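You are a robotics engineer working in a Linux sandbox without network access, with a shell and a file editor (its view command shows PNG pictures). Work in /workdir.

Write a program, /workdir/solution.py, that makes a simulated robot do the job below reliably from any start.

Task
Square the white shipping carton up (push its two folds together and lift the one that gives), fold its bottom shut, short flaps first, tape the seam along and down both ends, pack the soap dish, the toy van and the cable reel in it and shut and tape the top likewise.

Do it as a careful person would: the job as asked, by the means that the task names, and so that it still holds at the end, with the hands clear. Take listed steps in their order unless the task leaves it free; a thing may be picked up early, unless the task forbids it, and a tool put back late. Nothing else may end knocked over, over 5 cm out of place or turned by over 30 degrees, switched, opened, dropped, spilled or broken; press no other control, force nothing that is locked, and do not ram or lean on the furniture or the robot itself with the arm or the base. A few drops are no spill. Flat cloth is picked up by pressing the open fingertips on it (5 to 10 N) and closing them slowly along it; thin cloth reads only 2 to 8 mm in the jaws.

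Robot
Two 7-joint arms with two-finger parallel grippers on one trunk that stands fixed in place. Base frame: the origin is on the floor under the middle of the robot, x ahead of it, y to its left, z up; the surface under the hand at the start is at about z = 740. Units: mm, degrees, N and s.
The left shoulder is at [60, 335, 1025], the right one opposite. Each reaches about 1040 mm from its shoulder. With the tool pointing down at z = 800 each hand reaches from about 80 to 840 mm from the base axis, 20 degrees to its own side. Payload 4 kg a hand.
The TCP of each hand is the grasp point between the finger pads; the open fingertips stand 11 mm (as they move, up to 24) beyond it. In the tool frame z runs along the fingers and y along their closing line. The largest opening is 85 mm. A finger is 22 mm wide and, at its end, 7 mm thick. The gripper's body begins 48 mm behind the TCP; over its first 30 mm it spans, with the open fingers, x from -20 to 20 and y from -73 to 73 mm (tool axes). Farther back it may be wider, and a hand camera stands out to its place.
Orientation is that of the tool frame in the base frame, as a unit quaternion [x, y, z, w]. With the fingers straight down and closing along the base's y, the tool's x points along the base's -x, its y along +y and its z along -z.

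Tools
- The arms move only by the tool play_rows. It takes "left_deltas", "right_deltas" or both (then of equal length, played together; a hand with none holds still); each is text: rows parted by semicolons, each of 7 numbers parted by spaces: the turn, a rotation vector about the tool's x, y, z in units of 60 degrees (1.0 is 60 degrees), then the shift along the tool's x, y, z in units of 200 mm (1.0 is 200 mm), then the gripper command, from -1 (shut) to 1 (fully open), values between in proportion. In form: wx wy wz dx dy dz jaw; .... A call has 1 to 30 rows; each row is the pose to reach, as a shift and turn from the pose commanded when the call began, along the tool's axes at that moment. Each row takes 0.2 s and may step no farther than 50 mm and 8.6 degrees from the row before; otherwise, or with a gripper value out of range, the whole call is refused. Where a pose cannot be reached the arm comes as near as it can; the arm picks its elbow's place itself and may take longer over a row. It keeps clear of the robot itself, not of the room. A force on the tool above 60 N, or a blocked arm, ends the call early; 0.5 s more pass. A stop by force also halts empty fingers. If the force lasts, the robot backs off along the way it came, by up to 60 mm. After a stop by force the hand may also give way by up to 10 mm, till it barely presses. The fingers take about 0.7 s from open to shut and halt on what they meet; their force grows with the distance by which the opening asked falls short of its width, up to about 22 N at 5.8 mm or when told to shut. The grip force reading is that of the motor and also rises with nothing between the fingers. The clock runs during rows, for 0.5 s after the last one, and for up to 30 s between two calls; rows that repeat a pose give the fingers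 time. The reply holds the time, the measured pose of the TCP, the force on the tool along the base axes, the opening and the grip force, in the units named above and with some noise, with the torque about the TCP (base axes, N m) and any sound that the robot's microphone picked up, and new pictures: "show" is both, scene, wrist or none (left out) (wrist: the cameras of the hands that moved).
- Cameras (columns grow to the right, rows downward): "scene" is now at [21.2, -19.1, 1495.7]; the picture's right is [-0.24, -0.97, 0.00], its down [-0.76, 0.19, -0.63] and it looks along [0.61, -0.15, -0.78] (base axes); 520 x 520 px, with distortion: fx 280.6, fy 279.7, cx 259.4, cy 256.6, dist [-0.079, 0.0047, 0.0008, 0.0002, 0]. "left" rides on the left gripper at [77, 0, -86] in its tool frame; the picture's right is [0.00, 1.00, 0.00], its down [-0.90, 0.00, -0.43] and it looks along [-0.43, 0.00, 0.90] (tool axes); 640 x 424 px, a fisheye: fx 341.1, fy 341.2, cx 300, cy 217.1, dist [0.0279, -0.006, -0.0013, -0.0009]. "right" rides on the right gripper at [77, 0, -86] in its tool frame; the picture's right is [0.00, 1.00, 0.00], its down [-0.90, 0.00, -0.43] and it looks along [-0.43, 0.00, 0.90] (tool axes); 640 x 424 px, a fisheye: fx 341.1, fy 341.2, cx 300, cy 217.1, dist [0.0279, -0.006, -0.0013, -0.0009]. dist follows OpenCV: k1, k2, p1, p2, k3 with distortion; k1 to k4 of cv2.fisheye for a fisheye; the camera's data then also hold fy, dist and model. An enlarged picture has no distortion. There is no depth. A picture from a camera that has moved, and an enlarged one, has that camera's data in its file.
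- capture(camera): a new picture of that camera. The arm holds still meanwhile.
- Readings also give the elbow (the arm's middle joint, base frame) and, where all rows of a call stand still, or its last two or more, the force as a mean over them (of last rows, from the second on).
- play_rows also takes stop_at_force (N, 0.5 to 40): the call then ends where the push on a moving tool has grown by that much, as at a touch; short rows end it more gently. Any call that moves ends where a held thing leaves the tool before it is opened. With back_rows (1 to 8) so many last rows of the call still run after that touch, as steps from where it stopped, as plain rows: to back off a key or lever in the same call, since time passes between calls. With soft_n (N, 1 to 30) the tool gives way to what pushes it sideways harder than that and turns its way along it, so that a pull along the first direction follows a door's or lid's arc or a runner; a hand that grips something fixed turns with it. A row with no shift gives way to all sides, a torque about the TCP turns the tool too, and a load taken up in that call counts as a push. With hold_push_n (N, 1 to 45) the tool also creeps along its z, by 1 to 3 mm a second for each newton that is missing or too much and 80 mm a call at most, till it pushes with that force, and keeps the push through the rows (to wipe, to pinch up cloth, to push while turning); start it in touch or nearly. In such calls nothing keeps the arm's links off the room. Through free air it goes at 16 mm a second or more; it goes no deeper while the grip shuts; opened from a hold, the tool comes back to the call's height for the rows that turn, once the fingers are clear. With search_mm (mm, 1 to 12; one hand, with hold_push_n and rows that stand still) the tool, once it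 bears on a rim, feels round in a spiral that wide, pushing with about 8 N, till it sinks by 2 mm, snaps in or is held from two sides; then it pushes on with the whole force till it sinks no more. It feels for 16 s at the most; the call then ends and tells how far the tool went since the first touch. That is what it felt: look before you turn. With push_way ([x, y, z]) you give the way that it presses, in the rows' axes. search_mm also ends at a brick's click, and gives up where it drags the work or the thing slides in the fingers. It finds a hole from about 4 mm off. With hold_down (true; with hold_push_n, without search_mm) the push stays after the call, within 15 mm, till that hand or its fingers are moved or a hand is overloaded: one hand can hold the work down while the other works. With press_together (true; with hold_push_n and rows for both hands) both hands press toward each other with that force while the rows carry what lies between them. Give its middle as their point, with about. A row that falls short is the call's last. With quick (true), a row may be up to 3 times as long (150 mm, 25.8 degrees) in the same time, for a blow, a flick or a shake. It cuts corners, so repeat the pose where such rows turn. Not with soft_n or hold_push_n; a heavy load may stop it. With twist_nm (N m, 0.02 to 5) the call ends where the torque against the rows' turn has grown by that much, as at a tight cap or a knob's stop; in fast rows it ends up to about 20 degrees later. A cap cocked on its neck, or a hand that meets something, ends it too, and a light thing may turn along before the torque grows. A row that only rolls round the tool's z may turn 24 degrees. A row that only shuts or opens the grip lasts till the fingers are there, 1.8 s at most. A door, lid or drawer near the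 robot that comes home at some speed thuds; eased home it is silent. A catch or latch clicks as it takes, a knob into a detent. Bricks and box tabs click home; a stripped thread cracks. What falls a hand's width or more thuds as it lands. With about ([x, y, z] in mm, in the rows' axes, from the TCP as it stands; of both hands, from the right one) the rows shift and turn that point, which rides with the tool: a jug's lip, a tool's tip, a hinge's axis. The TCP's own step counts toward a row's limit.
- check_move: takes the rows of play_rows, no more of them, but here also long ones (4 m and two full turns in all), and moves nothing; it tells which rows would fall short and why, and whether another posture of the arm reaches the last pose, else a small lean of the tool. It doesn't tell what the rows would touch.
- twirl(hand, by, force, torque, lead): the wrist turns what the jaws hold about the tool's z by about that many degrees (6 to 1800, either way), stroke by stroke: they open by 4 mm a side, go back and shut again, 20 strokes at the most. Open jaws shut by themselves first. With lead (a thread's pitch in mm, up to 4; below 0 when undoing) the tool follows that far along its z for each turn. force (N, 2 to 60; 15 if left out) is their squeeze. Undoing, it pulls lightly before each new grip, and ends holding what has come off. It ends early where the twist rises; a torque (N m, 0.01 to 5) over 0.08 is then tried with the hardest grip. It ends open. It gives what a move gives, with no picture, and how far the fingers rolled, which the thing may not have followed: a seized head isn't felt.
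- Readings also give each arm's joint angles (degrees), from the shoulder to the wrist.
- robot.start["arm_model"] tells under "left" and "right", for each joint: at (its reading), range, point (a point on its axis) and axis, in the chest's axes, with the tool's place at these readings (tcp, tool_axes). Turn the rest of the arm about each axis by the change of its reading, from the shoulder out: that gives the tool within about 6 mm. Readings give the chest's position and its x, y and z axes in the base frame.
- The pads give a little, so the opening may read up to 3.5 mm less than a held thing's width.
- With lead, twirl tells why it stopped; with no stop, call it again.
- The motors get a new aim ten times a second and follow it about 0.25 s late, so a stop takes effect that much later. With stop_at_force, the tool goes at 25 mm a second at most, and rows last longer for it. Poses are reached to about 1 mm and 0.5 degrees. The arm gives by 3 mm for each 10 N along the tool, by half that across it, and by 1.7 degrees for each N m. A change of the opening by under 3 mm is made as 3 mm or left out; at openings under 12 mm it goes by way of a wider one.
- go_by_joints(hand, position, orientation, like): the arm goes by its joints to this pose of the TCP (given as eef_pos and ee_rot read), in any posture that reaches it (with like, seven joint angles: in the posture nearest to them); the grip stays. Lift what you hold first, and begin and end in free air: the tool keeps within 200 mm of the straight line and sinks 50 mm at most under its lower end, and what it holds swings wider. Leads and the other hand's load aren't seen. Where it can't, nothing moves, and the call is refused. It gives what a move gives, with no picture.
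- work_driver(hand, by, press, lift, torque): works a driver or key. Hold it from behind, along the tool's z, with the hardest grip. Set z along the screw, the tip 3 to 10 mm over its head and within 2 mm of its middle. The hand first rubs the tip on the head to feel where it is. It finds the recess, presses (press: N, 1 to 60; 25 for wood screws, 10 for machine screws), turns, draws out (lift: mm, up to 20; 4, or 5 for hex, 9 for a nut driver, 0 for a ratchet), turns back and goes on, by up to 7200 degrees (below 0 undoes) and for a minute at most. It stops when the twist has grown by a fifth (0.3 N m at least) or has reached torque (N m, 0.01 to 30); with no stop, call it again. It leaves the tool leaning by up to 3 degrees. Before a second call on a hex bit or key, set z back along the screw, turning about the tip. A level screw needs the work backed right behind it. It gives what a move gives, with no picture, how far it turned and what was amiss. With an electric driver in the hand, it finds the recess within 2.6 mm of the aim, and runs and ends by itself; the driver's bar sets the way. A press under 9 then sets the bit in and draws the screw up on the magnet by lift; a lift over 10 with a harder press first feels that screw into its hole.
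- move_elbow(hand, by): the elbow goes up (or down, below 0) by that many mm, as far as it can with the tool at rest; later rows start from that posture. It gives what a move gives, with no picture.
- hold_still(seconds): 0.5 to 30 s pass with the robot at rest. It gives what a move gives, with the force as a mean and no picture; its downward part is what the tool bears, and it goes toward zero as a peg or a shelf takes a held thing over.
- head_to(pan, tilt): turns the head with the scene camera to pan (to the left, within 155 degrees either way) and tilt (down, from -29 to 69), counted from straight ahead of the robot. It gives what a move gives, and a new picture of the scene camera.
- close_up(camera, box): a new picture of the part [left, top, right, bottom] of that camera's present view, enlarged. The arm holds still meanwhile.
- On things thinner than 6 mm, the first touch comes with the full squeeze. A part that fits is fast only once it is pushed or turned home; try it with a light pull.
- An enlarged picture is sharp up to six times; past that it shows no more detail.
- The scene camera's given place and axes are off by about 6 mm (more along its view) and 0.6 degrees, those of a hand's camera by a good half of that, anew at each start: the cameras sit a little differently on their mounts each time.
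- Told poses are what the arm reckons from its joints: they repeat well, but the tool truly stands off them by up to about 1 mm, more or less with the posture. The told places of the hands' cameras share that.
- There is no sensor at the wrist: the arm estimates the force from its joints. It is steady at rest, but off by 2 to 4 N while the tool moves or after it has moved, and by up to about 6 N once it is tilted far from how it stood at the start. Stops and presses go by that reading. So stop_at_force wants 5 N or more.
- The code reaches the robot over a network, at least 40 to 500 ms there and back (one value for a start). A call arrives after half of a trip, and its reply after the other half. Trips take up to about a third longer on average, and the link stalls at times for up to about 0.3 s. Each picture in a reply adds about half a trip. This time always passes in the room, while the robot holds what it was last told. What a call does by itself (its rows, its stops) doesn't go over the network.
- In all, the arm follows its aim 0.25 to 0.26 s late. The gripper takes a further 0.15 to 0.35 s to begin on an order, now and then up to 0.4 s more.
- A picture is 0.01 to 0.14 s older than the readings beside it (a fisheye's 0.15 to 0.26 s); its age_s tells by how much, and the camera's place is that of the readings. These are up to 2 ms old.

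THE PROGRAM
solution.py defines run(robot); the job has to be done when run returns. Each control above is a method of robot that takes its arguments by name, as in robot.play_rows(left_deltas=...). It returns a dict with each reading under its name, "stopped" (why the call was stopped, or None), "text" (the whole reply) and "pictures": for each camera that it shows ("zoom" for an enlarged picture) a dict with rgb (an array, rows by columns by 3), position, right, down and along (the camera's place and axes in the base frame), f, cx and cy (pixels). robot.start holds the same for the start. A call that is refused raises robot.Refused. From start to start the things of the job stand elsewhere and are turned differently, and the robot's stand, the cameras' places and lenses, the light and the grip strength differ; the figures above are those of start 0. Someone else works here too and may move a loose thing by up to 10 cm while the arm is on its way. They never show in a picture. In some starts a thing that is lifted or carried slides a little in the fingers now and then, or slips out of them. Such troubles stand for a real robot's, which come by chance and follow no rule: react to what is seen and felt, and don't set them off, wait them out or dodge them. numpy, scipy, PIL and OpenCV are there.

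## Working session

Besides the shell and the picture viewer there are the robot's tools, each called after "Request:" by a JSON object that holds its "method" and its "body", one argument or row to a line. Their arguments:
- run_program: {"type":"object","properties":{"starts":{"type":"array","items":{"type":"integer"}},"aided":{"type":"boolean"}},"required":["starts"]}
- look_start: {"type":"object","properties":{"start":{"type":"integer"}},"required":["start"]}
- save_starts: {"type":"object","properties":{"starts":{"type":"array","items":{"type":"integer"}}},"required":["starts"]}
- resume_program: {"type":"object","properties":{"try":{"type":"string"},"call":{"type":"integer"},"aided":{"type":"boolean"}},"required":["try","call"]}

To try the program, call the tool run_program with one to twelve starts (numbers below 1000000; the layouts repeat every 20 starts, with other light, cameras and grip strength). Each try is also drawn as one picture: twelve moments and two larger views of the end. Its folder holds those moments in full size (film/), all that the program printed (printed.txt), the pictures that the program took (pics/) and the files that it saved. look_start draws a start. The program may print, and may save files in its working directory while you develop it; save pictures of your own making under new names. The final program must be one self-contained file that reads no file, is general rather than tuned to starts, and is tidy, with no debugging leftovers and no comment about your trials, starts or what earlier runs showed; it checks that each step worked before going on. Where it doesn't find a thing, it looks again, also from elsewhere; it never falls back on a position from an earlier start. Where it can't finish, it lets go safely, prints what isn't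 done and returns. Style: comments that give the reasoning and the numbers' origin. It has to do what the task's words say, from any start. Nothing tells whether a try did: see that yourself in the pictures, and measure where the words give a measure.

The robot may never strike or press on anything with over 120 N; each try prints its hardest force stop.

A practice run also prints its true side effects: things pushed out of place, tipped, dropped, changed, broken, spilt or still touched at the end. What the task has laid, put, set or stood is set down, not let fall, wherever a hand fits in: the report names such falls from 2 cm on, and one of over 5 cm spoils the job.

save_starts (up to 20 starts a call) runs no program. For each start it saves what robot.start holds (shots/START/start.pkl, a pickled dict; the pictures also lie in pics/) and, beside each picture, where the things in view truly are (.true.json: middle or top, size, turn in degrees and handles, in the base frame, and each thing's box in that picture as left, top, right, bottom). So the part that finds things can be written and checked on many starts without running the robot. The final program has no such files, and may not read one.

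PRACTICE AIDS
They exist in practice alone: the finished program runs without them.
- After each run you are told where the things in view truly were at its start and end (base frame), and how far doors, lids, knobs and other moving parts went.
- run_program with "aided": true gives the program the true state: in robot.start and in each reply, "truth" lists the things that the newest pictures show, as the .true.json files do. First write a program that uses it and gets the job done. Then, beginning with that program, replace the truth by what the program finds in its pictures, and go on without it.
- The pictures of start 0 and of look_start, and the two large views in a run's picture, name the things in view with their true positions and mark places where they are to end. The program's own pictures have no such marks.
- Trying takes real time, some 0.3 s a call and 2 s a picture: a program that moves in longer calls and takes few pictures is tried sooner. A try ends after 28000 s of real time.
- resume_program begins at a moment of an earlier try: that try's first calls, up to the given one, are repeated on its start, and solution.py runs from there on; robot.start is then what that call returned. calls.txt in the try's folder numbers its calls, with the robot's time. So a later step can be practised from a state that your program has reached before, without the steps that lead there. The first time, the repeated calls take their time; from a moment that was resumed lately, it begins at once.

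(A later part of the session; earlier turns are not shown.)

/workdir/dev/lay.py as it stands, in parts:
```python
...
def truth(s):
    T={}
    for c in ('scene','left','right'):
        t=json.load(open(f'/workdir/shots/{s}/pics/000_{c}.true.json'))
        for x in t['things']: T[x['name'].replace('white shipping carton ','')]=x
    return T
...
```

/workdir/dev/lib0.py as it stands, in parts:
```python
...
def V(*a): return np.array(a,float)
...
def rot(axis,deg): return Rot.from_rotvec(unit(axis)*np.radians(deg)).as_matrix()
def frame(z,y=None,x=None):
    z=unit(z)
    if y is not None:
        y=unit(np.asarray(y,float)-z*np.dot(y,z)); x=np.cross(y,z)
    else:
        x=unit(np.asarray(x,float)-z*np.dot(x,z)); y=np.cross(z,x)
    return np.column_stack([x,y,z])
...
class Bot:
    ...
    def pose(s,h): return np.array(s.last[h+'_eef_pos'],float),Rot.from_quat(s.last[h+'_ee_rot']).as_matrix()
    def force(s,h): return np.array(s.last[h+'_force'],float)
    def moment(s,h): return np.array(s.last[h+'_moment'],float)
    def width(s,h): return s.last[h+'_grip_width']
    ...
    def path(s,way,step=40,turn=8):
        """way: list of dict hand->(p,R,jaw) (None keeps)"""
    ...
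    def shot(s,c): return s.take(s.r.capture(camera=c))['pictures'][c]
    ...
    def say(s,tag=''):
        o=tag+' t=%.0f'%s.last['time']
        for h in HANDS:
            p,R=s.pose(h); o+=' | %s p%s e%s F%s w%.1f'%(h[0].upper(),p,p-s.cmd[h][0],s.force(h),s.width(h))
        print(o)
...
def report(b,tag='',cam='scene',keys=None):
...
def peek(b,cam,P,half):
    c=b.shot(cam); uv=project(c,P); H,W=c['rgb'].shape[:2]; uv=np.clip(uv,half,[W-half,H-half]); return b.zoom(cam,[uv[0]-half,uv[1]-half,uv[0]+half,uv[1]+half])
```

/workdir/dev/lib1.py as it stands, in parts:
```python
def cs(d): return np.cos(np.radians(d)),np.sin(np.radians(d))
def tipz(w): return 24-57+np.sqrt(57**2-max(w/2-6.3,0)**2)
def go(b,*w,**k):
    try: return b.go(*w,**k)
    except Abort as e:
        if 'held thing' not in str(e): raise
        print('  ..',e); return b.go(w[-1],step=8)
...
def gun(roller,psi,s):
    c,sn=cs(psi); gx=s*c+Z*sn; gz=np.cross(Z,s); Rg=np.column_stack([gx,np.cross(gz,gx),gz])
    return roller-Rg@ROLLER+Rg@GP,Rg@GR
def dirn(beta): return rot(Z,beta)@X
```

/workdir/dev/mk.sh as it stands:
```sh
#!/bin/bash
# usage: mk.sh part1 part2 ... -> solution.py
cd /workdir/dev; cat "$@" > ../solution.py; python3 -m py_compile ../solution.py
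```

```bash
cd /workdir; for e in e4 e5 e6 e7 e8 e9 e10 e11; do echo "#### $e"; cat dev/$e.py; done
```

```text
#### e4
def cs(d): return np.cos(np.radians(d)),np.sin(np.radians(d))
def tipz(w): return 24-57+np.sqrt(57**2-max(w/2-6.3,0)**2)
def main(b):
    t=b.truth['inside']; Rc=rot(Z,t['yaw']+90); a,u=Rc[:,0],Rc[:,1]
    o=V(*t['top'])+a*45; o[2]=740
    def P(aa,uu,z): return o+a*aa+u*uu+Z*z
    def L(c,tilt): R=frame(rot(a,-tilt)@-Z,x=u); return (c-R@V(-11,0,24),R,0)
    def Rr(c,tilt): R=frame(rot(a,tilt)@-Z,x=-u); return (c-R@V(-11,0,24),R,0)
    travel(b,{'left':L(P(0,110,150),9),'right':Rr(P(0,-250,150),20)})
    b.go({'left':L(P(0,110,15),9),'right':Rr(P(0,-250,20),20)},{'left':L(P(0,110,3.6),9),'right':Rr(P(0,-250,8),20),'step':3})
    def at(th,s,tl,sh=0,dn=0,tr=20):
        c,sn=cs(th); f=P(0,-100-140*c,3.3+140*sn); l=P(0,100,max(3.6,22*cs(tl)[1]+.3)); e=unit(P(0,100,3.3)-f)
        return {'left':L(l-u*(s+sh),tl),'right':Rr(f+e*s-u*sh-Z*dn,tr)}
    b.go(at(2,0,9),at(2,20,9),at(4,21,9),at(8,21,9),step=3); b.say('8')
    b.go(at(14,14,9),at(22,8,9),at(30,5,9),step=5); b.say('30')
    b.go(*[at(th,3,9+(th-30)*.2,(th-30)*70/60) for th in range(35,91,5)],step=8); b.say('90')
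    b.go(at(90,2,21,70,3),step=2); b.say('press')
    def top(th,dz,w=50,tilt=15):
        c,sn=cs(th); R=frame(rot(a,-tilt)@-Z,x=u); return {'left':(P(0,-170+45-140*c,1.5+140*sn+1.5+dz)-R@V(11,0,tipz(w)),R,w)}
    b.go({'left':L(P(0,55,12),21)},{'left':L(P(0,75,180),21)},top(90,35),top(90,8)); b.say('left over'); report(b,'',keys=['wall'])
    b.go(top(90,-4),step=2); b.say('left on')
    b.go({'right':at(90,-60,21,70,0)['right']},step=15); b.say('right off'); report(b,'',keys=['wall'])
    for th1,th2 in ((93,120),(123,143)):
        b.go(*[top(th,np.interp(th,[100,125],[-4,-1])) for th in np.linspace(th1,th2,8)],step=8); b.say(str(th2)); report(b,'',keys=['wall'])
    peek(b,'scene',P(0,-70,80),60)
    b.go(*[top(th,np.interp(th,[90,120],[4,0])) for th in np.linspace(140,90,14)],step=8); b.say('90'); report(b,'',keys=['wall'])
    b.go(top(90,60)); b.say('off'); report(b,'',keys=['wall'])
#### e5
def cs(d): return np.cos(np.radians(d)),np.sin(np.radians(d))
def tipz(w): return 24-57+np.sqrt(57**2-max(w/2-6.3,0)**2)
def main(b):
    Rc=rot(Z,1); a,u=Rc[:,0],Rc[:,1]
    o=V(474,131.8,740)
    def P(aa,uu,z): return o+a*aa+u*uu+Z*z
    def top(th,dz,w=50,tilt=15):
        c,sn=cs(th); R=frame(rot(a,-tilt)@-Z,x=u); return {'left':(P(0,-170+45-140*c,6.5+140*sn+dz)-R@V(11,0,tipz(w)),R,w)}
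    b.jaw['left']=50
    def go(*w,**k):
        try: b.go(*w,**k)
        except Abort as e: print('  ..',e); b.go(w[-1],step=8)
    for dwell in (0.5,20):
        go(*[top(th,-2) for th in np.linspace(123,135,4)],step=8); b.still(dwell); b.say('135'); report(b,'',keys=['wall'])
        go(*[top(th,np.interp(th,[90,120],[3,-1])) for th in np.linspace(133,110,6)],step=8)
        go(*[top(th,np.interp(th,[90,120],[3,-1])) for th in np.linspace(105,90,4)],top(90,20),step=8); b.say('90'); report(b,'',keys=['wall'])
        if dwell<1:
            go(top(82,-5),step=3); go(*[top(th,-5) for th in np.linspace(85,120,8)],step=8)
#### e6
def cs(d): return np.cos(np.radians(d)),np.sin(np.radians(d))
def tipz(w): return 24-57+np.sqrt(57**2-max(w/2-6.3,0)**2)
def go(b,*w,**k):
    try: return b.go(*w,**k)
    except Abort as e:
        if 'held thing' not in str(e): raise
        print('  ..',e); return b.go(w[-1],step=8)
def clamp(C,u,roll,gap,pitch=40,w=40):
    """both hands on the end walls round point C"""
    up=rot(u,roll)@Z; c,s=cs(pitch); out={}
    for h,sg in (('left',1),('right',-1)):
        R=frame(-sg*u*c-up*s,x=up); out[h]=(C+sg*u*(103.5+gap)-R@V(11,0,tipz(w)),R,w)
    return out
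def main(b):
    u=rot(Z,2)@Y; C=V(479,48,740+73)
    travel(b,clamp(C+Z*140,u,-25,40)); print(b.joints('left'),b.joints('right'))
    go(b,clamp(C,u,-25,25),clamp(C,u,-25,6)); b.say('near'); report(b,'',keys=['wall'])
    for g in (0,-3,-6):
        go(b,clamp(C,u,-25,g),step=3); b.say('gap %d'%g)
    go(b,clamp(C+Z*85,u,-25,-6),step=20); b.say('up'); report(b,'',keys=['wall'])
    go(b,*[clamp(C+Z*85,u,r,-6) for r in np.linspace(-25,65,16)[1:]]); b.say('turned'); report(b,''); print(b.joints('left'),b.joints('right'))
    go(b,clamp(C+Z*58,u,65,-6),step=10); b.say('low')
    for z in (54,52,50,48): go(b,clamp(C+Z*z,u,65,-6),step=2); b.say('z %d'%z)
    report(b,'')
    go(b,clamp(C+Z*50,u,65,8),step=3); go(b,clamp(C+Z*80,u,65,50)); report(b,'off')
#### e7
def main(b):
    u=rot(Z,2)@Y; C=V(479,48,861)
    def both(al,gap=0,r=50):
        t=np.interp(al,[60,120],[15,2]); return {'left':flap(C,u,102,47.5,al,r,t,gap),'right':flap(C,-u,102,47.5,al,r,t,gap)}
    b.go({h:(b.cmd[h][0]+Z*70,) for h in HANDS})
    travel(b,both(0,40)); b.go(both(0,5)); b.say('at')
    for top,dw in ((90,0.5),(120,0.5),(135,0.5),(135,10)):
        go(b,*[both(al) for al in np.arange(0 if top==90 else 30,top+1,7.5)]); b.still(dw); b.say(str(top)); report(b,'',keys=['bottom','left wall'])
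        go(b,*[both(al) for al in np.arange(top,29,-7.5)],both(30,5)); report(b,'rel',keys=['bottom','left wall'])
#### e8
def main(b):
    def pinch(C,beta,gap,z=25,tilt=18):
        u=dirn(beta); c,s=cs(tilt); out={}
        for h,sg in (('left',1),('right',-1)):
            R=frame(-Z*c-sg*u*s,x=u); out[h]=(C+sg*u*(103.5+gap)+Z*z-R@V(-11*sg,0,24),R,0)
        return out
    C=V(479,47,861)
    b.go({h:(b.cmd[h][0]+Z*60,) for h in HANDS})
    travel(b,pinch(C+Z*130,92,25)); b.go(pinch(C,92,15)); b.go(pinch(C,92,-5),step=4); b.say('pinch')
    b.go(pinch(C+Z*8,92,-5),step=4); b.go(*[pinch(C+Z*8,be,-5) for be in np.linspace(92,35,11)[1:]],pinch(C-Z*1,35,-5),step=12); b.say('turned'); print(b.joints('left'),b.joints('right'))
    b.go(pinch(C,35,10),step=5); b.go(pinch(C+Z*170,35,25)); report(b,'',keys=['bottom','left wall'])
    u=dirn(35); n=np.cross(Z,u)
    def both(al,gap=0,r=48):
        return {'left':flap(C,n,72,51.5,al,r,25,gap),'right':flap(C,-n,72,51.5,al,r,25,gap)}
    travel(b,{h:(v[0]+Z*70,v[1],0) for h,v in both(0,30).items()}); print(b.joints('left'),b.joints('right'))
    b.go(both(0,20),both(0,5))
    go(b,*[both(al) for al in np.arange(0,91,7.5)]); b.say('90'); go(b,both(90,-4),step=2); b.still(10); b.say('90+'); report(b,'',keys=['bottom','left wall'])
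    peek(b,'scene',C+Z*50,60)
    go(b,*[both(al) for al in np.arange(90,29,-7.5)],both(30,30)); report(b,'rel',keys=['bottom','left wall'])
    peek(b,'scene',C+Z*50,60)
#### e9
def main(b):
    C=V(478.5,47,861); u=dirn(35.5); n=np.cross(Z,u)
    def both(al,gap=0,r=50):
        t=np.interp(al,[60,120],[15,0])
        def flap2(out):
            c,s=cs(al); d=-out*s+Z*c; nn=out*c+Z*s
            ct,st=cs(t); R=frame(-Z*ct-out*st,x=out)
            tip=C+out*102+Z*47.5+d*r+nn*(1.5+gap+11*abs(nn@R[:,0]))
            return (tip-R@V(0,0,24),R,0)
        return {'left':flap2(u),'right':flap2(-u)}
    go(b,*[both(al) for al in np.linspace(80,152,10)]); b.still(10)
    go(b,*[both(al) for al in np.linspace(152,80,10)],both(80,5),both(80,100)); report(b,'rel',keys=['bottom','left wall'])
    def both(al,gap=0,r=48):
        return {'left':flap(C,n,72,51.5,al,r,25,gap),'right':flap(C,-n,72,51.5,al,r,25,gap)}
    travel(b,{h:(v[0]+Z*70,v[1],0) for h,v in both(0,30).items()}); print(b.joints('left'),b.joints('right'))
    b.go(both(0,20),both(0,5))
    go(b,*[both(al) for al in np.arange(0,31,7.5)]); b.say('30'); report(b,'',keys=['bottom','left wall'])
    go(b,*[both(al) for al in np.arange(30,91,7.5)]); b.say('90'); go(b,both(90,-4),step=2); b.still(10); b.say('90+'); report(b,'',keys=['bottom','left wall'])
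    peek(b,'scene',C+Z*50,60)
    go(b,*[both(al) for al in np.arange(90,29,-7.5)],both(30,30)); report(b,'rel',keys=['bottom','left wall'])
    peek(b,'scene',C+Z*50,60)
#### e10
def main(b):
    C=V(481,44,861); u=dirn(35); n=np.cross(Z,u); top=C[2]+53.5
    b.go({h:(b.cmd[h][0]+Z*70,) for h in HANDS})
    Rh=frame(-Z,x=u)
    def hold(uu,dz,w=60): return {'right':(C+u*uu+Z*(53.5+dz+tipz(w)),Rh,w)}
    c=V(515,356,769); Rg=rot(Z,11); p,R=c+Rg@V(-40,-17,0),Rg@DOWN
    travel(b,{'left':(p+Z*200,R,50)})
    travel(b,hold(68,80))
    go(b,hold(68,40),step=20); go(b,hold(68,-6),step=5); b.say('hold'); report(b,'',keys=['bottom','left wall'])
    b.move('left',p+Z*3,step=20); b.grip('left',0,5); b.say('grip')
    b.move('left',p+Z*150,step=15); b.move('left',p+Z*290); b.say('lifted'); b.shot('scene'); print(b.truth['blue tape gun'])
    start=C-u*(103.5+12)+Z*(53.5-50)
    travel(b,{'left':gun(start-u*30+Z*120,-70,u)}); print(b.joints('left')); b.say('over')
    b.move('left',*gun(start-u*20,-70,u)); b.say('before'); print(b.joints('left')); b.shot('scene'); print(b.truth['blue tape gun'])
    peek(b,'scene',start+Z*40,70)
#### e11
def main(b):
    C=V(480.5,43,861); u=dirn(34.5); n=np.cross(Z,u)
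    b.jaw['right']=60; b.cmd['right']=(b.cmd['right'][0]-Z*5,b.cmd['right'][1])
    b.move('right',b.cmd['right'][0]-Z*7,step=2); b.say('hold')
    def G(uu,z,psi,a=0,F=0):
        N=u*cs(a)[0]-Z*cs(a)[1]; gx=u*cs(psi)[0]+Z*cs(psi)[1]; gy=np.cross(n,gx)
        return {'left':gun(C+u*uu+Z*(53.5+z)+F*(gx*(N@gx)/1.5+gy*(N@gy)/0.38),psi,u)}
    def st(tag,*w,**k):
        r=b.go(*w,**k); p,R=b.pose('left'); print(tag,'e',(p-b.cmd['left'][0])@np.c_[u,n,Z],'F',b.force('left')@np.c_[u,n,Z],'M%.2f'%(b.moment('left')@n),'w',b.width('left'))
    st('free',G(-120,-70,-70),step=10)
    st('F5.5',G(-115.5,-70,-70,0,5.5),step=3)
    for z in (-50,-30,-10): st('z%d'%z,G(-115.5,z,-70,0,5.5),step=4)
    st('over',G(-117,8,-70),G(-110,18,-70),G(-92,18,-70),step=6)
    st('down',G(-90,12,-70,90,6),step=3)
    for uu in (-70,-50,-30): st('u%d'%uu,G(uu,12,-70,90,6),step=5)
    peek(b,'scene',C-u*60+Z*30,45)
    go(b,{'right':(b.cmd['right'][0]+Z*15,)},step=3); report(b,'off',keys=['bottom'])
```

```bash
cd /workdir; cat dev/e12.py; cat runs/034_start0/printed.txt | tail -40; tail -30 runs/034_start0/calls.txt | cut -c1-150; cat dev/mont.py dev/util.py dev/lay.py
```

```text
def main(b):
    C=V(480.5,43,861); u=dirn(34.5); n=np.cross(Z,u)
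    def G(uu,z,psi=-70): return {'left':gun(C+u*uu+Z*(53.5+z),psi,u)}
    peek(b,'scene',C-u*60+Z*30,45)
    b.go(G(-20,70,-80),step=10); b.say('lifted'); peek(b,'scene',C-u*60+Z*30,45)
    b.go(G(-20,90,-40),step=10); b.say('tilt'); peek(b,'scene',C-u*60+Z*30,45)
    b.move('left',b.cmd['left'][0]+n*150); b.say('away'); peek(b,'scene',C-u*60+Z*30,45)
hold t=282 | L p[ 292.   -93.4 1034.9] e[-0.1  0.   0. ] F[-0.1 -0.6 -2.7] w22.0 | R p[537.6  83.9 930.5] e[-0.5  0.6 10.4] F[-1.9 -1.2 14.8] w61.9
free e [-0.  -0.3  0.2] F [-0.2  0.5 -3. ] M0.16 w 22.0
F5.5 e [-3.5  0.9  2. ] F [-4.6 -1.7 -3.1] M0.96 w 22.4
   TEXT: heard: rip
z-50 e [-2.5  0.3  0.4] F [-4.2 -1.3 -4.7] M0.98 w 22.4
   TEXT: heard: rip
z-30 e [-2.5  0.9 -0.6] F [-3.9 -1.4 -3.9] M0.88 w 22.4
   TEXT: heard: rip
z-10 e [-2.5  0.2 -1.6] F [-2.8  0.3 -4. ] M0.93 w 22.4
over e [-0.  -0.2  0.1] F [ 0.2  0.5 -3.6] M0.15 w 22.4
   TEXT: heard: rip
down e [-0.1 -0.1  2.4] F [-1.  -0.9  3.1] M-0.60 w 22.0
   TEXT: heard: rip
u-70 e [-0.5  0.   2.2] F [-0.3 -0.1  3.9] M-0.54 w 22.0
   TEXT: heard: rip
u-50 e [-0.1  0.1  1.9] F [-0.8 -0.6  3.5] M-0.53 w 22.0
   TEXT: heard: rip
u-30 e [-0.2  0.5  1.8] F [-1.3 -0.9  3.9] M-0.69 w 22.0
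   TEXT: heard: rip / stopped in row 5 (right hand): the held thing left the tool; the commanded pose is now the measured one
  .. stopped in row 5 (right hand): the held thing left the tool; the commanded pose is now the measured one
off: lebofl=91.8 frbofl=90.4 babofl=90.4 ribofl=91.0  white  [440.0, 102.0, 861.0] yaw -143.0 tilt 90 inside [483.0, 45.0, 906.0] yaw -143.0 tilt None
114 257.4 s play_rows
115 258.5 s play_rows
116 261.7 s play_rows
117 261.8 s capture
118 264.7 s play_rows
119 266.9 s play_rows
120 269.7 s play_rows
121 271.1 s play_rows
122 271.3 s capture
123 277.0 s play_rows
124 279.2 s play_rows
125 279.5 s capture
126 279.7 s capture
127 279.9 s close_up
128 282.1 s play_rows
129 284.1 s play_rows
130 286.2 s play_rows
131 287.8 s play_rows
132 289.5 s play_rows
133 291.2 s play_rows
134 294.0 s play_rows
135 295.5 s play_rows
136 296.9 s play_rows
137 298.4 s play_rows
138 299.8 s play_rows
139 299.9 s capture
140 300.2 s close_up
141 302.2 s play_rows
142 303.1 s play_rows
143 303.2 s capture
import sys,glob
from PIL import Image, ImageDraw
# usage: mont.py run cols scale pattern...
run=sorted(glob.glob(f'/workdir/runs/{sys.argv[1]}*'))[-1]; cols=int(sys.argv[2]); sc=float(sys.argv[3])
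fs=[]
for p in sys.argv[4:]:
    fs+=sorted(glob.glob(f'{run}/{p}' if '/' in p or p.endswith('.png') else f'{run}/pics/{p}*.png'))
ims=[Image.open(f).convert('RGB') for f in fs]
ims=[i.resize((int(i.width*sc),int(i.height*sc)),Image.LANCZOS) for i in ims]
w=max(i.width for i in ims); h=max(i.height for i in ims)
W=Image.new('RGB',(w*cols,h*((len(ims)+cols-1)//cols)))
for k,(i,f) in enumerate(zip(ims,fs)):
    W.paste(i,((k%cols)*w,(k//cols)*h)); ImageDraw.Draw(W).text(((k%cols)*w+3,(k//cols)*h+3),f.split('/')[-1][:-4],fill=(255,0,255))
W.save('/tmp/m.png'); print(len(fs),W.size)
from lib0 import *
import json,glob
from PIL import Image
def load(run,name):
    run=sorted(glob.glob(f'/workdir/runs/{run}*'))[-1] if not run.startswith('/') else run
    f=sorted(glob.glob(f'{run}/pics/{name}*.png'))[0]
    c=json.load(open(f[:-4]+'.json')); c={k:(np.array(v,float) if isinstance(v,list) else v) for k,v in c.items()}
    c['rgb']=np.array(Image.open(f).convert('RGB')); return c
def rectify(c,o,ax,ay,xr,yr,res,grid=10):
    xs=np.arange(xr[0],xr[1],res); ys=np.arange(yr[1],yr[0],-res)
    P=o+xs[None,:,None]*ax+ys[:,None,None]*ay
    uv=project(c,P).astype(np.float32); im=cv2.remap(c['rgb'],uv[...,0],uv[...,1],cv2.INTER_CUBIC)
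    if grid:
        ov=im.copy()
        for x in range(int(np.ceil(xr[0]/grid)*grid),xr[1],grid):
            u=int(round((x-xr[0])/res)); cv2.line(ov,(u,0),(u,im.shape[0]),(0,255,0),1)
        for y in range(int(np.ceil(yr[0]/grid)*grid),yr[1],grid):
            v=int(round((yr[1]-y)/res)); cv2.line(ov,(0,v),(im.shape[1],v),(0,255,0),1)
        im=cv2.addWeighted(im,.8,ov,.2,0)
        for x in range(int(np.ceil(xr[0]/grid/2)*grid*2),xr[1],grid*2): cv2.putText(im,str(x),(int((x-xr[0])/res),12),0,.35,(255,0,0),1)
        for y in range(int(np.ceil(yr[0]/grid/2)*grid*2),yr[1],grid*2): cv2.putText(im,str(y),(0,int((yr[1]-y)/res)),0,.35,(255,0,0),1)
    return im
def save(im,f='/tmp/m.png'): Image.fromarray(im).save(f)
from util import *
import pickle
def truth(s):
    T={}
    for c in ('scene','left','right'):
        t=json.load(open(f'/workdir/shots/{s}/pics/000_{c}.true.json'))
        for x in t['things']: T[x['name'].replace('white shipping carton ','')]=x
    return T
if __name__=='__main__':
  for s in range(20):
    T=truth(s); i=T['inside']; yaw=i['yaw']+90; a=rot(Z,yaw)@X; o=V(*i['top'])+45*a
    g=[v for k,v in T.items() if 'gun' in k][0]; b=[v for k,v in T.items() if 'board' in k][0]
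    other=[k for k in T if not any(w in k for w in('flap','wall','inside','gun','board','dish','van','reel'))]
    print(s,'carton',o[:2].round(),yaw,'gun',g['centre'][:2],g['yaw'],'board',b['centre'][:2],b['yaw'],[(k,T[k].get('centre'),T[k].get('yaw'),T[k].get('size')) for k in other])
```

View /workdir/start0/pics/000_scene.png

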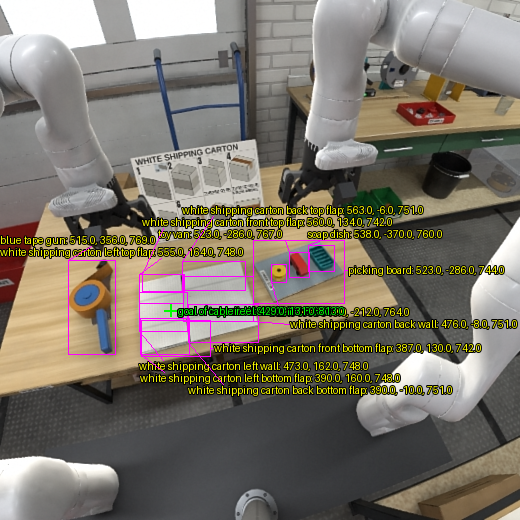

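```bash
cd /workdir/dev; python3 lay.py | sed 's/np.float64//g' | cut -c1-220; python3 - <<'E'
import sys; sys.path.insert(0,'/workdir/dev')
from lay import *
T=truth(0)
for k,v in T.items(): print(k,{a:b for a,b in v.items() if a not in('name','box')})
E
```

```text
0 carton [474. 132.] 1.0 gun [515.0, 356.0] 11.0 board [523.0, -286.0] -170.0 []
1 carton [386. 152.] -1.0 gun [447.0, 438.0] -6.0 board [473.0, -240.0] -121.0 [('carton leaflet', [765.0, 146.0, 873.0], -83.0, [420.0, 193.0, 265.0])]
soap dish {'centre': [538.0, -370.0, 760.0], 'size': [90.0, 54.0, 22.0], 'yaw': -170.0, 'tilt': 0, 'foot_top_z': [749.0, 771.0]}
inside {'top': [429.0, 131.0, 813.0], 'size': [188.0, 128.0], 'yaw': -89.0}
toy van {'centre': [523.0, -286.0, 767.0], 'size': [76.0, 39.0, 36.0], 'yaw': -170.0, 'tilt': 0, 'foot_top_z': [749.0, 785.0]}
cable reel {'centre': [510.0, -212.0, 764.0], 'size': [48.0, 48.0, 30.0], 'yaw': -170.0, 'tilt': 0, 'foot_top_z': [749.0, 779.0]}
left wall {'centre': [473.0, 162.0, 748.0], 'moves': 'turns', 'axis': [-1.0, -0.02, 0.0], 'pivot': [474.0, 92.0, 749.0], 'now': 2.0, 'shut_open': [90.0, 0.0]}
left bottom flap {'centre': [390.0, 160.0, 748.0], 'handles': [[364.0, 137.0, 749.0]], 'moves': 'turns', 'axis': [0.02, -1.0, 0.03], 'pivot': [426.0, 161.0, 748.0], 'now': 0.0, 'shut_open': [90.0, 0.0]}
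front bottom flap {'centre': [387.0, 130.0, 742.0], 'handles': [[359.0, 162.0, 742.0]], 'moves': 'turns', 'axis': [-0.02, 1.0, 0.0], 'pivot': [423.0, 131.0, 742.0], 'now': 0.0, 'shut_open': [90.0, 0.0]}
left top flap {'centre': [555.0, 164.0, 748.0], 'handles': [[583.0, 164.0, 748.0]], 'moves': 'turns', 'axis': [-0.02, 1.0, -0.03], 'pivot': [520.0, 163.0, 748.0], 'now': 0.0, 'shut_open': [90.0, 0.0]}
front top flap {'centre': [560.0, 134.0, 742.0], 'handles': [[587.0, 134.0, 742.0]], 'moves': 'turns', 'axis': [0.02, -1.0, 0.0], 'pivot': [524.0, 133.0, 742.0], 'now': 0.0, 'shut_open': [90.0, 0.0]}
back wall {'centre': [476.0, -8.0, 751.0], 'moves': 'turns', 'axis': [-1.0, -0.02, 0.0], 'pivot': [479.0, -108.0, 749.0], 'now': 178.0, 'shut_open': [90.0, 0.0]}
back bottom flap {'centre': [390.0, -10.0, 751.0], 'handles': [[364.0, -43.0, 751.0]], 'moves': 'turns', 'axis': [0.02, -1.0, 0.0], 'pivot': [426.0, -9.0, 751.0], 'now': 0.0, 'shut_open': [90.0, 0.0]}
back top flap {'centre': [563.0, -6.0, 751.0], 'handles': [[590.0, -6.0, 751.0]], 'moves': 'turns', 'axis': [-0.02, 1.0, 0.0], 'pivot': [527.0, -7.0, 751.0], 'now': 0.0, 'shut_open': [90.0, 0.0]}
blue tape gun {'centre': [515.0, 356.0, 769.0], 'size': [307.0, 125.0, 58.0], 'yaw': 11.0, 'tilt': 0, 'foot_top_z': [740.0, 798.0], 'handles': [[427.0, 322.0, 769.0]]}
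picking board {'centre': [523.0, -286.0, 744.0], 'size': [160.0, 260.0, 9.0], 'yaw': -170.0, 'tilt': 0, 'foot_top_z': [740.0, 749.0]}Traceback (most recent call last):
  File "/workdir/dev/lay.py", line 12, in <module>
    g=[v for k,v in T.items() if 'gun' in k][0]; b=[v for k,v in T.items() if 'board' in k][0]
      ~~~~~~~~~~~~~~~~~~~~~~~~~~~~~~~~~~~~~~^^^
IndexError: list index out of range
```

```bash
cd /workdir/dev; python3 - <<'E'
import sys; sys.path.insert(0,'/workdir/dev')
from lay import *
for s in range(20):
    T=truth(s); i=T['inside']; yaw=i['yaw']+90; a=rot(Z,yaw)@X; o=V(*i['top'])+45*a
    f=lambda w:[(int(v['centre'][0]),int(v['centre'][1]),int(v['yaw'])) for k,v in T.items() if w in k]
    print(s,'C',int(o[0]),int(o[1]),int(yaw),'gun',f('gun'),'board',f('board'),'leaf',f('leaflet'))
E
cat > e13.py <<'E'
def main(b):
    C=V(480.5,43,861); u=dirn(34.5); n=np.cross(Z,u)
    def G(uu,z,psi,a=0,F=0):
        N=u*cs(a)[0]-Z*cs(a)[1]; gx=u*cs(psi)[0]+Z*cs(psi)[1]; gy=np.cross(n,gx)
        return {'left':gun(C+u*uu+Z*(53.5+z)+F*(gx*(N@gx)/1.5+gy*(N@gy)/0.38),psi,u)}
    def st(tag,*w,**k):
        r=go(b,*w,**k); p,R=b.pose('left'); print(tag,'e',(p-b.cmd['left'][0])@np.c_[u,n,Z],'F',b.force('left')@np.c_[u,n,Z],'M%.2f'%(b.moment('left')@n),'w',b.width('left'))
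    Rh=frame(-Z,x=u)
    def hold(uu,dz,nn=0,w=60): return {'right':(C+u*uu+n*nn+Z*(53.5+dz+tipz(w)),Rh,w)}
    st('F',G(-30,12,-70,90,6),step=3)
    go(b,hold(68,40),hold(68,60,-260),hold(-70,60,-260))
    for uu,psi in ((-10,-80),(10,-92),(30,-104),(50,-115),(70,-125)): st('u%d'%uu,G(uu,12,psi,90,6),step=5,turn=4)
    go(b,hold(-70,40)); go(b,hold(-70,-8),step=6); b.say('hold')
    st('u90',G(90,12,-130,90,6),step=5)
    st('u103',G(103.5,12,-135,90,4),step=5)
    for a,psi in ((120,-140),(150,-145),(180,-150)):
        st('a%d'%a,G(103.5-12*cs(a)[0],12*cs(a)[1],psi,a,5.5),step=4,turn=4)
    for z in (-10,-30,-50,-60): st('z%d'%z,G(115.5,z,-150,180,5.5),step=4)
    b.shot('scene'); b.shot('left')
    for psi in (-135,-125,-115): st('psi%d'%psi,G(115.5,-60,psi,180,4),step=4,turn=4)
    st('away',G(160,-60,-115),step=8)
    st('up',G(180,60,-115),step=15)
    peek(b,'scene',C+u*60+Z*30,45); report(b,'',keys=['bottom'])
E
./mk.sh lib0.py lib1.py e13.py
```

```text
0 C 473 131 1 gun [(515, 356, 11)] board [(523, -286, -170)] leaf []
1 C 385 152 -1 gun [(447, 438, -6)] board [(473, -240, -121)] leaf [(765, 146, -83)]
2 C 351 182 10 gun [] board [(517, -181, -105)] leaf [(696, 157, -90)]
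3 C 420 271 1 gun [(471, 474, 6)] board [] leaf []
4 C 341 180 0 gun [(434, 423, -14)] board [(470, -252, 7)] leaf [(692, 93, -92)]
5 C 453 197 -8 gun [(508, 445, -21)] board [(492, -175, -61)] leaf []
6 C 339 17 -3 gun [] board [(440, -359, 177)] leaf []
7 C 414 223 -7 gun [(492, 495, 9)] board [] leaf [(729, 163, -89)]
8 C 440 110 0 gun [(490, 360, 0)] board [(416, -326, -170)] leaf [(750, 50, -90)]
9 C 386 170 11 gun [(474, 425, -3)] board [(572, -276, 10)] leaf []
10 C 414 30 2 gun [(456, 313, -23)] board [(553, -350, 70)] leaf [(786, 23, -89)]
11 C 415 239 -14 gun [(444, 493, 4)] board [(512, -199, -80)] leaf []
12 C 370 266 -7 gun [(417, 470, 5)] board [(420, -180, -8)] leaf [(712, 254, -91)]
13 C 440 110 0 gun [] board [(550, -333, 39)] leaf []
14 C 364 278 5 gun [(440, 551, 16)] board [(462, -183, -37)] leaf [(721, 148, -90)]
15 C 428 131 1 gun [(505, 405, 12)] board [(489, -314, 3)] leaf [(800, 12, -98)]
16 C 371 173 2 gun [(422, 373, -5)] board [(416, -229, 53)] leaf [(684, 45, -89)]
17 C 360 245 0 gun [(451, 530, -8)] board [(482, -151, 6)] leaf [(708, 77, -92)]
18 C 419 123 -12 gun [] board [(607, -297, 94)] leaf [(738, 22, -87)]
19 C 368 115 4 gun [] board [(427, -305, -102)] leaf [(752, -8, -70)]
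```

Request:
{"method": "resume_program", "body": {
  "try": "034_start0",
  "call": 143,
  "aided": true
}}

```text
start 0: the program ran to its end; ended at 357 s after 28 calls; force stops 0; side effects: order box back bottom is still touched; order box front bottom is still touched; order gun is still touched; picture: runs/035_start0/film.png
truly, at the start (base frame, mm): soap dish middle [538.0, -370.0, 760.0], turned -170.0 degrees; white shipping carton inside top [429.0, 131.0, 813.0], turned -89.0 degrees; toy van middle [523.0, -286.0, 767.0], turned -170.0 degrees; cable reel middle [510.0, -212.0, 764.0], turned -170.0 degrees; white shipping carton left wall middle [473.0, 162.0, 748.0], turned to 2.0 degrees (shut 90.0, open 0.0); white shipping carton left bottom flap middle [390.0, 160.0, 748.0], turned to 0.0 degrees (shut 90.0, open 0.0); white shipping carton front bottom flap middle [387.0, 130.0, 742.0], turned to 0.0 degrees (shut 90.0, open 0.0); white shipping carton left top flap middle [555.0, 164.0, 748.0], turned to 0.0 degrees (shut 90.0, open 0.0); white shipping carton front top flap middle [560.0, 134.0, 742.0], turned to 0.0 degrees (shut 90.0, open 0.0); white shipping carton back wall middle [476.0, -8.0, 751.0], turned to 178.0 degrees (shut 90.0, open 0.0); white shipping carton back bottom flap middle [390.0, -10.0, 751.0], turned to 0.0 degrees (shut 90.0, open 0.0); white shipping carton back top flap middle [563.0, -6.0, 751.0], turned to 0.0 degrees (shut 90.0, open 0.0); blue tape gun middle [515.0, 356.0, 769.0], turned 11.0 degrees; picking board middle [523.0, -286.0, 744.0], turned -170.0 degrees
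truly, at the end (base frame, mm): white shipping carton middle [437.0, 100.0, 861.0], turned -144.0 degrees; soap dish middle [538.0, -370.0, 760.0], turned -170.0 degrees; white shipping carton inside top [479.0, 42.0, 906.0], turned -144.0 degrees; toy van middle [523.0, -286.0, 767.0], turned -170.0 degrees; cable reel middle [510.0, -212.0, 764.0], turned -170.0 degrees; white shipping carton right bottom flap middle [424.0, 0.0, 908.0], turned to 91.0 degrees (shut 90.0, open 0.0); white shipping carton back bottom flap middle [495.0, 9.0, 912.0], turned to 90.4 degrees (shut 90.0, open 0.0); blue tape gun middle [641.0, 155.0, 1126.0], turned -155.0 degrees; white shipping carton front bottom flap middle [458.0, 71.0, 912.0], turned to 90.3 degrees (shut 90.0, open 0.0); white shipping carton right wall middle [394.0, -20.0, 861.0], turned to 87.3 degrees (shut 90.0, open 0.0); white shipping carton back wall middle [516.0, -20.0, 861.0], turned to 92.7 degrees (shut 90.0, open 0.0); white shipping carton left bottom flap middle [529.0, 80.0, 907.0], turned to 91.8 degrees (shut 90.0, open 0.0); white shipping carton right top flap middle [394.0, -20.0, 779.0], turned to 0.0 degrees (shut 90.0, open 0.0); white shipping carton left wall middle [559.0, 100.0, 861.0], turned to 87.3 degrees (shut 90.0, open 0.0); white shipping carton front top flap middle [437.0, 100.0, 775.0], turned to 0.6 degrees (shut 90.0, open 0.0); white shipping carton back top flap middle [516.0, -20.0, 775.0], turned to 0.5 degrees (shut 90.0, open 0.0)
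truly, parts that move: white shipping carton left wall turns from 90 (shut) to 0 (open) degrees: 2 at the start, 2 to 87.3 on the way, 87.3 at the end; white shipping carton left bottom flap turns from 90 (shut) to 0 (open) degrees: 0 at the start, 0 to 91.8 on the way, 91.8 at the end; white shipping carton front bottom flap turns from 90 (shut) to 0 (open) degrees: 0 at the start, 0 to 90.4 on the way, 90.3 at the end; white shipping carton left top flap turns from 90 (shut) to 0 (open) degrees: 0 at the start, 0 to 0 on the way, -0 at the end; white shipping carton front top flap turns from 90 (shut) to 0 (open) degrees: 0 at the start, 0 to 1.1 on the way, 0.6 at the end; white shipping carton back wall turns from 90 (shut) to 0 (open) degrees: 178 at the start, 92.7 to 178 on the way, 92.7 at the end; white shipping carton back bottom flap turns from 90 (shut) to 0 (open) degrees: 0 at the start, 0 to 90.4 on the way, 90.4 at the end; white shipping carton back top flap turns from 90 (shut) to 0 (open) degrees: 0 at the start, 0 to 0.7 on the way, 0.5 at the end
   TEXT: heard: rip
F e [ 0.4 -0.7  2.2] F [ 1.  -0.3 -0.1] M-0.39 w 22.0
   TEXT: heard: rip
   TEXT: heard: rip
u-10 e [0.2 0.3 1.8] F [0.2 0.5 6.1] M-0.44 w 22.0
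   TEXT: heard: rip
u10 e [-1.3 -0.3  2.5] F [-1.4  0.7  5.8] M-0.13 w 22.0
   TEXT: heard: rip
u30 e [-1.7 -0.1  3.4] F [-3.1 -0.9  8.6] M0.02 w 22.0
   TEXT: heard: rip
u50 e [-1.9 -0.1  3.5] F [-2.   0.2  8. ] M0.55 w 22.0
   TEXT: heard: rip
u70 e [-1.2  0.2  3. ] F [-1.4 -1.1  7.5] M0.54 w 22.0
hold t=328 | L p[ 613.3  128.4 1099.3] e[-1.1 -0.6  3. ] F[ 0.2 -1.9  7. ] w22.0 | R p[422.1   4.8 933.5] e[-0.7  1.4  8.2] F[-4.  -1.1 13.5] w53.2
   TEXT: heard: rip
u90 e [-1.6 -0.1  1.9] F [-2.1 -0.1  6.3] M0.56 w 22.4
   TEXT: heard: rip
u103 e [0.7 0.8 1.1] F [ 1.6 -2.2  3.7] M0.09 w 22.4
a120 e [-0.3  0.6 -0.3] F [-1.5 -1.8 -0.9] M-0.52 w 22.0
a150 e [-0.5 -0.1 -0.7] F [-2.5 -1.2 -2.5] M-0.47 w 22.0
a180 e [ 0.4  0.5 -0. ] F [-0.1 -1.7 -0.6] M-0.64 w 22.0
z-10 e [3.3 0.9 6.1] F [ 4.6 -1.6  7.9] M-0.13 w 22.0
z-30 e [ 9.7  2.3 14.5] F [14.8 -3.9 19.4] M0.63 w 23.1
   TEXT: heard: rip
z-50 e [-0.1  0.3 -0.1] F [-1.5 -2.4 -1.6] M-0.55 w 22.8
z-60 e [-0.1  0.  -0.5] F [-1.5 -0.6 -1.2] M-0.60 w 22.8
psi-135 e [-0.2 -0.5 -0.1] F [-1.9 -0.4 -2.6] M-0.44 w 22.8
   TEXT: heard: snap
psi-125 e [ 0.6  1.  -0.4] F [-0.7 -1.3 -2.4] M-0.57 w 22.8
psi-115 e [6.2 0.9 4.3] F [ 7.9 -0.8  3.8] M-1.03 w 22.8
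away e [-0.5  0.2 -1.2] F [-1.2 -0.9 -3.6] M-0.20 w 22.8
up e [-0.4 -0.3 -0.5] F [-1.  -0.9 -2.1] M-0.35 w 22.8
: ribofl=91.0 babofl=90.4 frbofl=90.3 lebofl=91.8  white  [437.0, 100.0, 861.0] yaw -144.0 tilt 90 inside [479.0, 42.0, 906.0] yaw -144.0 tilt None
```

```bash
cd /workdir; ls runs/035_start0/pics | tail -8; python3 dev/mont.py 035 2 1 '0*'
```

```text
210_left.json
210_left.png
216_scene.json
216_scene.png
217_zoom.json
217_zoom.png
218_scene.json
218_scene.pngTraceback (most recent call last):
  File "/workdir/dev/mont.py", line 10, in <module>
    w=max(i.width for i in ims); h=max(i.height for i in ims)
ValueError: max() iterable argument is empty
```

View /workdir/runs/035_start0/film.png

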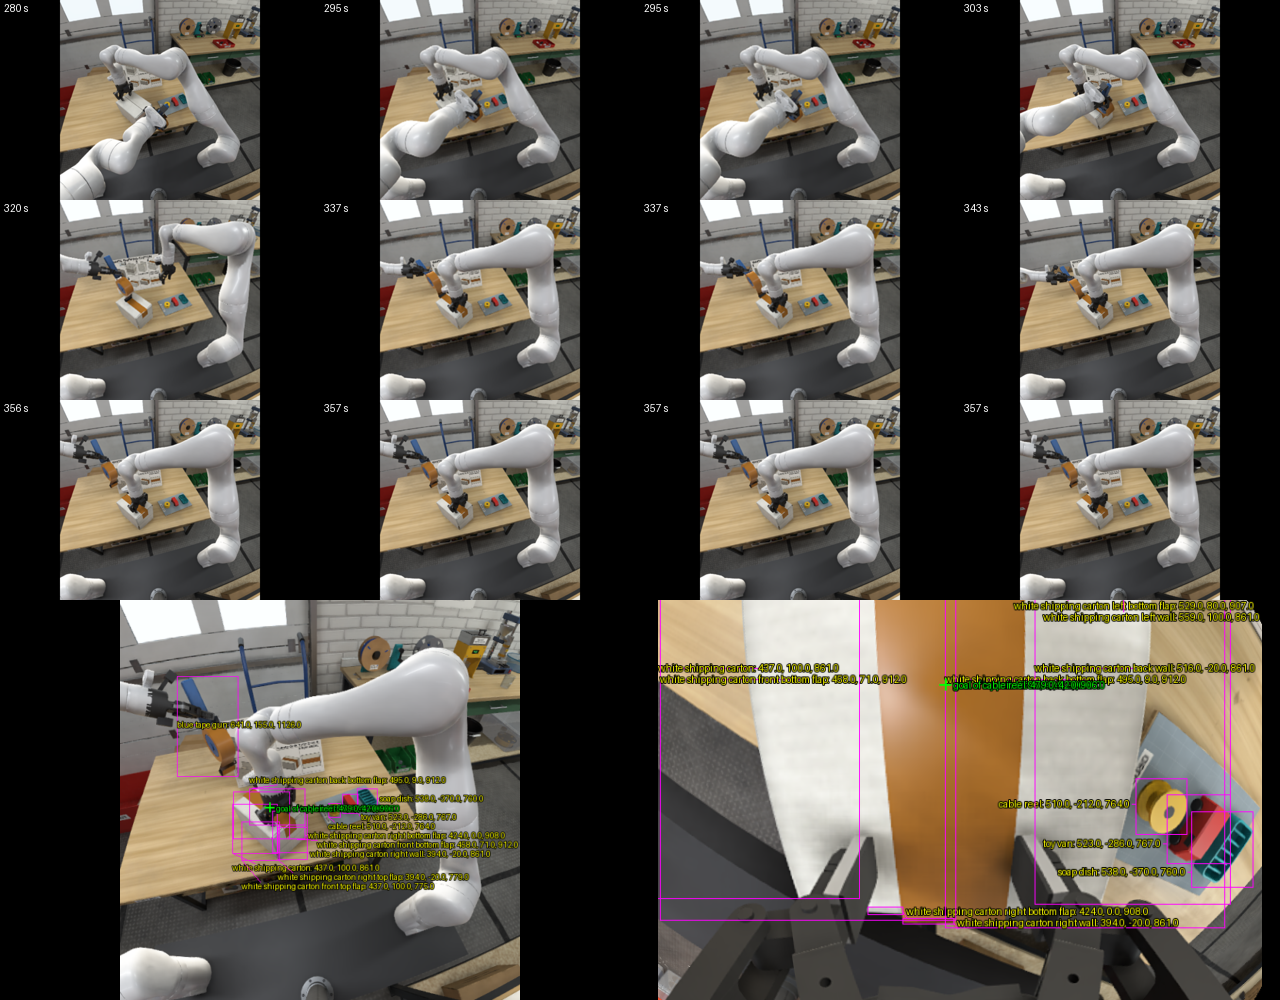

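```bash
cd /workdir/runs; for d in 0[23]*; do echo $d $(stat -c '%y' $d/solution.py | cut -c12-19) $(stat -c '%y' $d/film.png | cut -c12-19) $(tail -1 $d/calls.txt | cut -c1-14); done; ls -la --time-style=full-iso 035_start0 035_start0/pics | cut -c30-120 | head -40; tail -30 035_start0/calls.txt | cut -c1-40 | tr '\n' ';'; cd ..; python3 dev/mont.py 035 2 1 '21*'
```

```text
020_start0 18:57:28 00:00:00 65 105.2 s clo
021_start0 19:47:00 00:00:00 22 40.3 s capt
022_start0 19:49:33 00:00:00 20 40.4 s capt
023_start0 19:52:53 00:00:00 28 79.9 s capt
024_start0 19:56:31 00:00:00 47 105.0 s cap
025_start0 19:58:55 00:00:00 70 156.7 s cap
026_start0 20:02:42 00:00:00 83 181.9 s cap
027_start0 20:05:39 00:00:00 91 194.6 s cap
028_start0 20:07:13 00:00:00 110 242.6 s cl
029_start0 20:10:28 00:00:00 127 279.9 s cl
030_start0 20:14:44 00:00:00 143 297.8 s ca
031_start0 20:18:31 00:00:00 138 297.0 s ca
032_start0 20:20:59 00:00:00 142 298.6 s ca
033_start0 20:25:09 00:00:00 155 316.9 s ca
034_start0 20:28:34 00:00:00 143 303.2 s ca
035_start0 20:35:07 00:00:00 171 356.8 s ca


4096 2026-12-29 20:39:25.396605573 +0000 .
4096 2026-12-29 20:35:07.992594716 +0000 ..
3535 1970-01-01 00:00:00.000000000 +0000 calls.txt
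4096 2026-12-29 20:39:25.384605572 +0000 film
5002 1970-01-01 00:00:00.000000000 +0000 film.png
4096 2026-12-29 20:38:38.652150167 +0000 pics
1635 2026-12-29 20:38:38.656603601 +0000 printed.txt
2471 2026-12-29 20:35:07.998192696 +0000 solution.py



96 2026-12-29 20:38:38.652150167 +0000 .
96 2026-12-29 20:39:25.396605573 +0000 ..
72 1970-01-01 00:00:00.000000000 +0000 188_scene.json
98 1970-01-01 00:00:00.000000000 +0000 188_scene.png
75 1970-01-01 00:00:00.000000000 +0000 209_scene.json
54 1970-01-01 00:00:00.000000000 +0000 209_scene.png
78 1970-01-01 00:00:00.000000000 +0000 210_left.json
88 1970-01-01 00:00:00.000000000 +0000 210_left.png
76 1970-01-01 00:00:00.000000000 +0000 216_scene.json
00 1970-01-01 00:00:00.000000000 +0000 216_scene.png
00 1970-01-01 00:00:00.000000000 +0000 217_zoom.json
47 1970-01-01 00:00:00.000000000 +0000 217_zoom.png
76 1970-01-01 00:00:00.000000000 +0000 218_scene.json
28 1970-01-01 00:00:00.000000000 +0000 218_scene.png
142 303.1 s play_rows;143 303.2 s capture;144 304.3 s play_rows;145 307.4 s play_rows;146 310.4 s play_rows;147 313.7 s play_rows;148 317.0 s play_rows;149 320.1 s play_rows;150 322.9 s play_rows;151 324.9 s play_rows;152 327.8 s play_rows;153 330.1 s play_rows;154 331.9 s play_rows;155 333.7 s play_rows;156 335.4 s play_rows;157 337.2 s play_rows;158 338.4 s play_rows;159 340.1 s play_rows;160 341.7 s play_rows;161 343.0 s play_rows;162 343.2 s capture;163 343.4 s capture;164 346.7 s play_rows;165 349.2 s play_rows;166 351.6 s play_rows;167 353.6 s play_rows;168 356.2 s play_rows;169 356.4 s capture;170 356.6 s close_up;171 356.8 s capture;4 (1280, 1040)
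```

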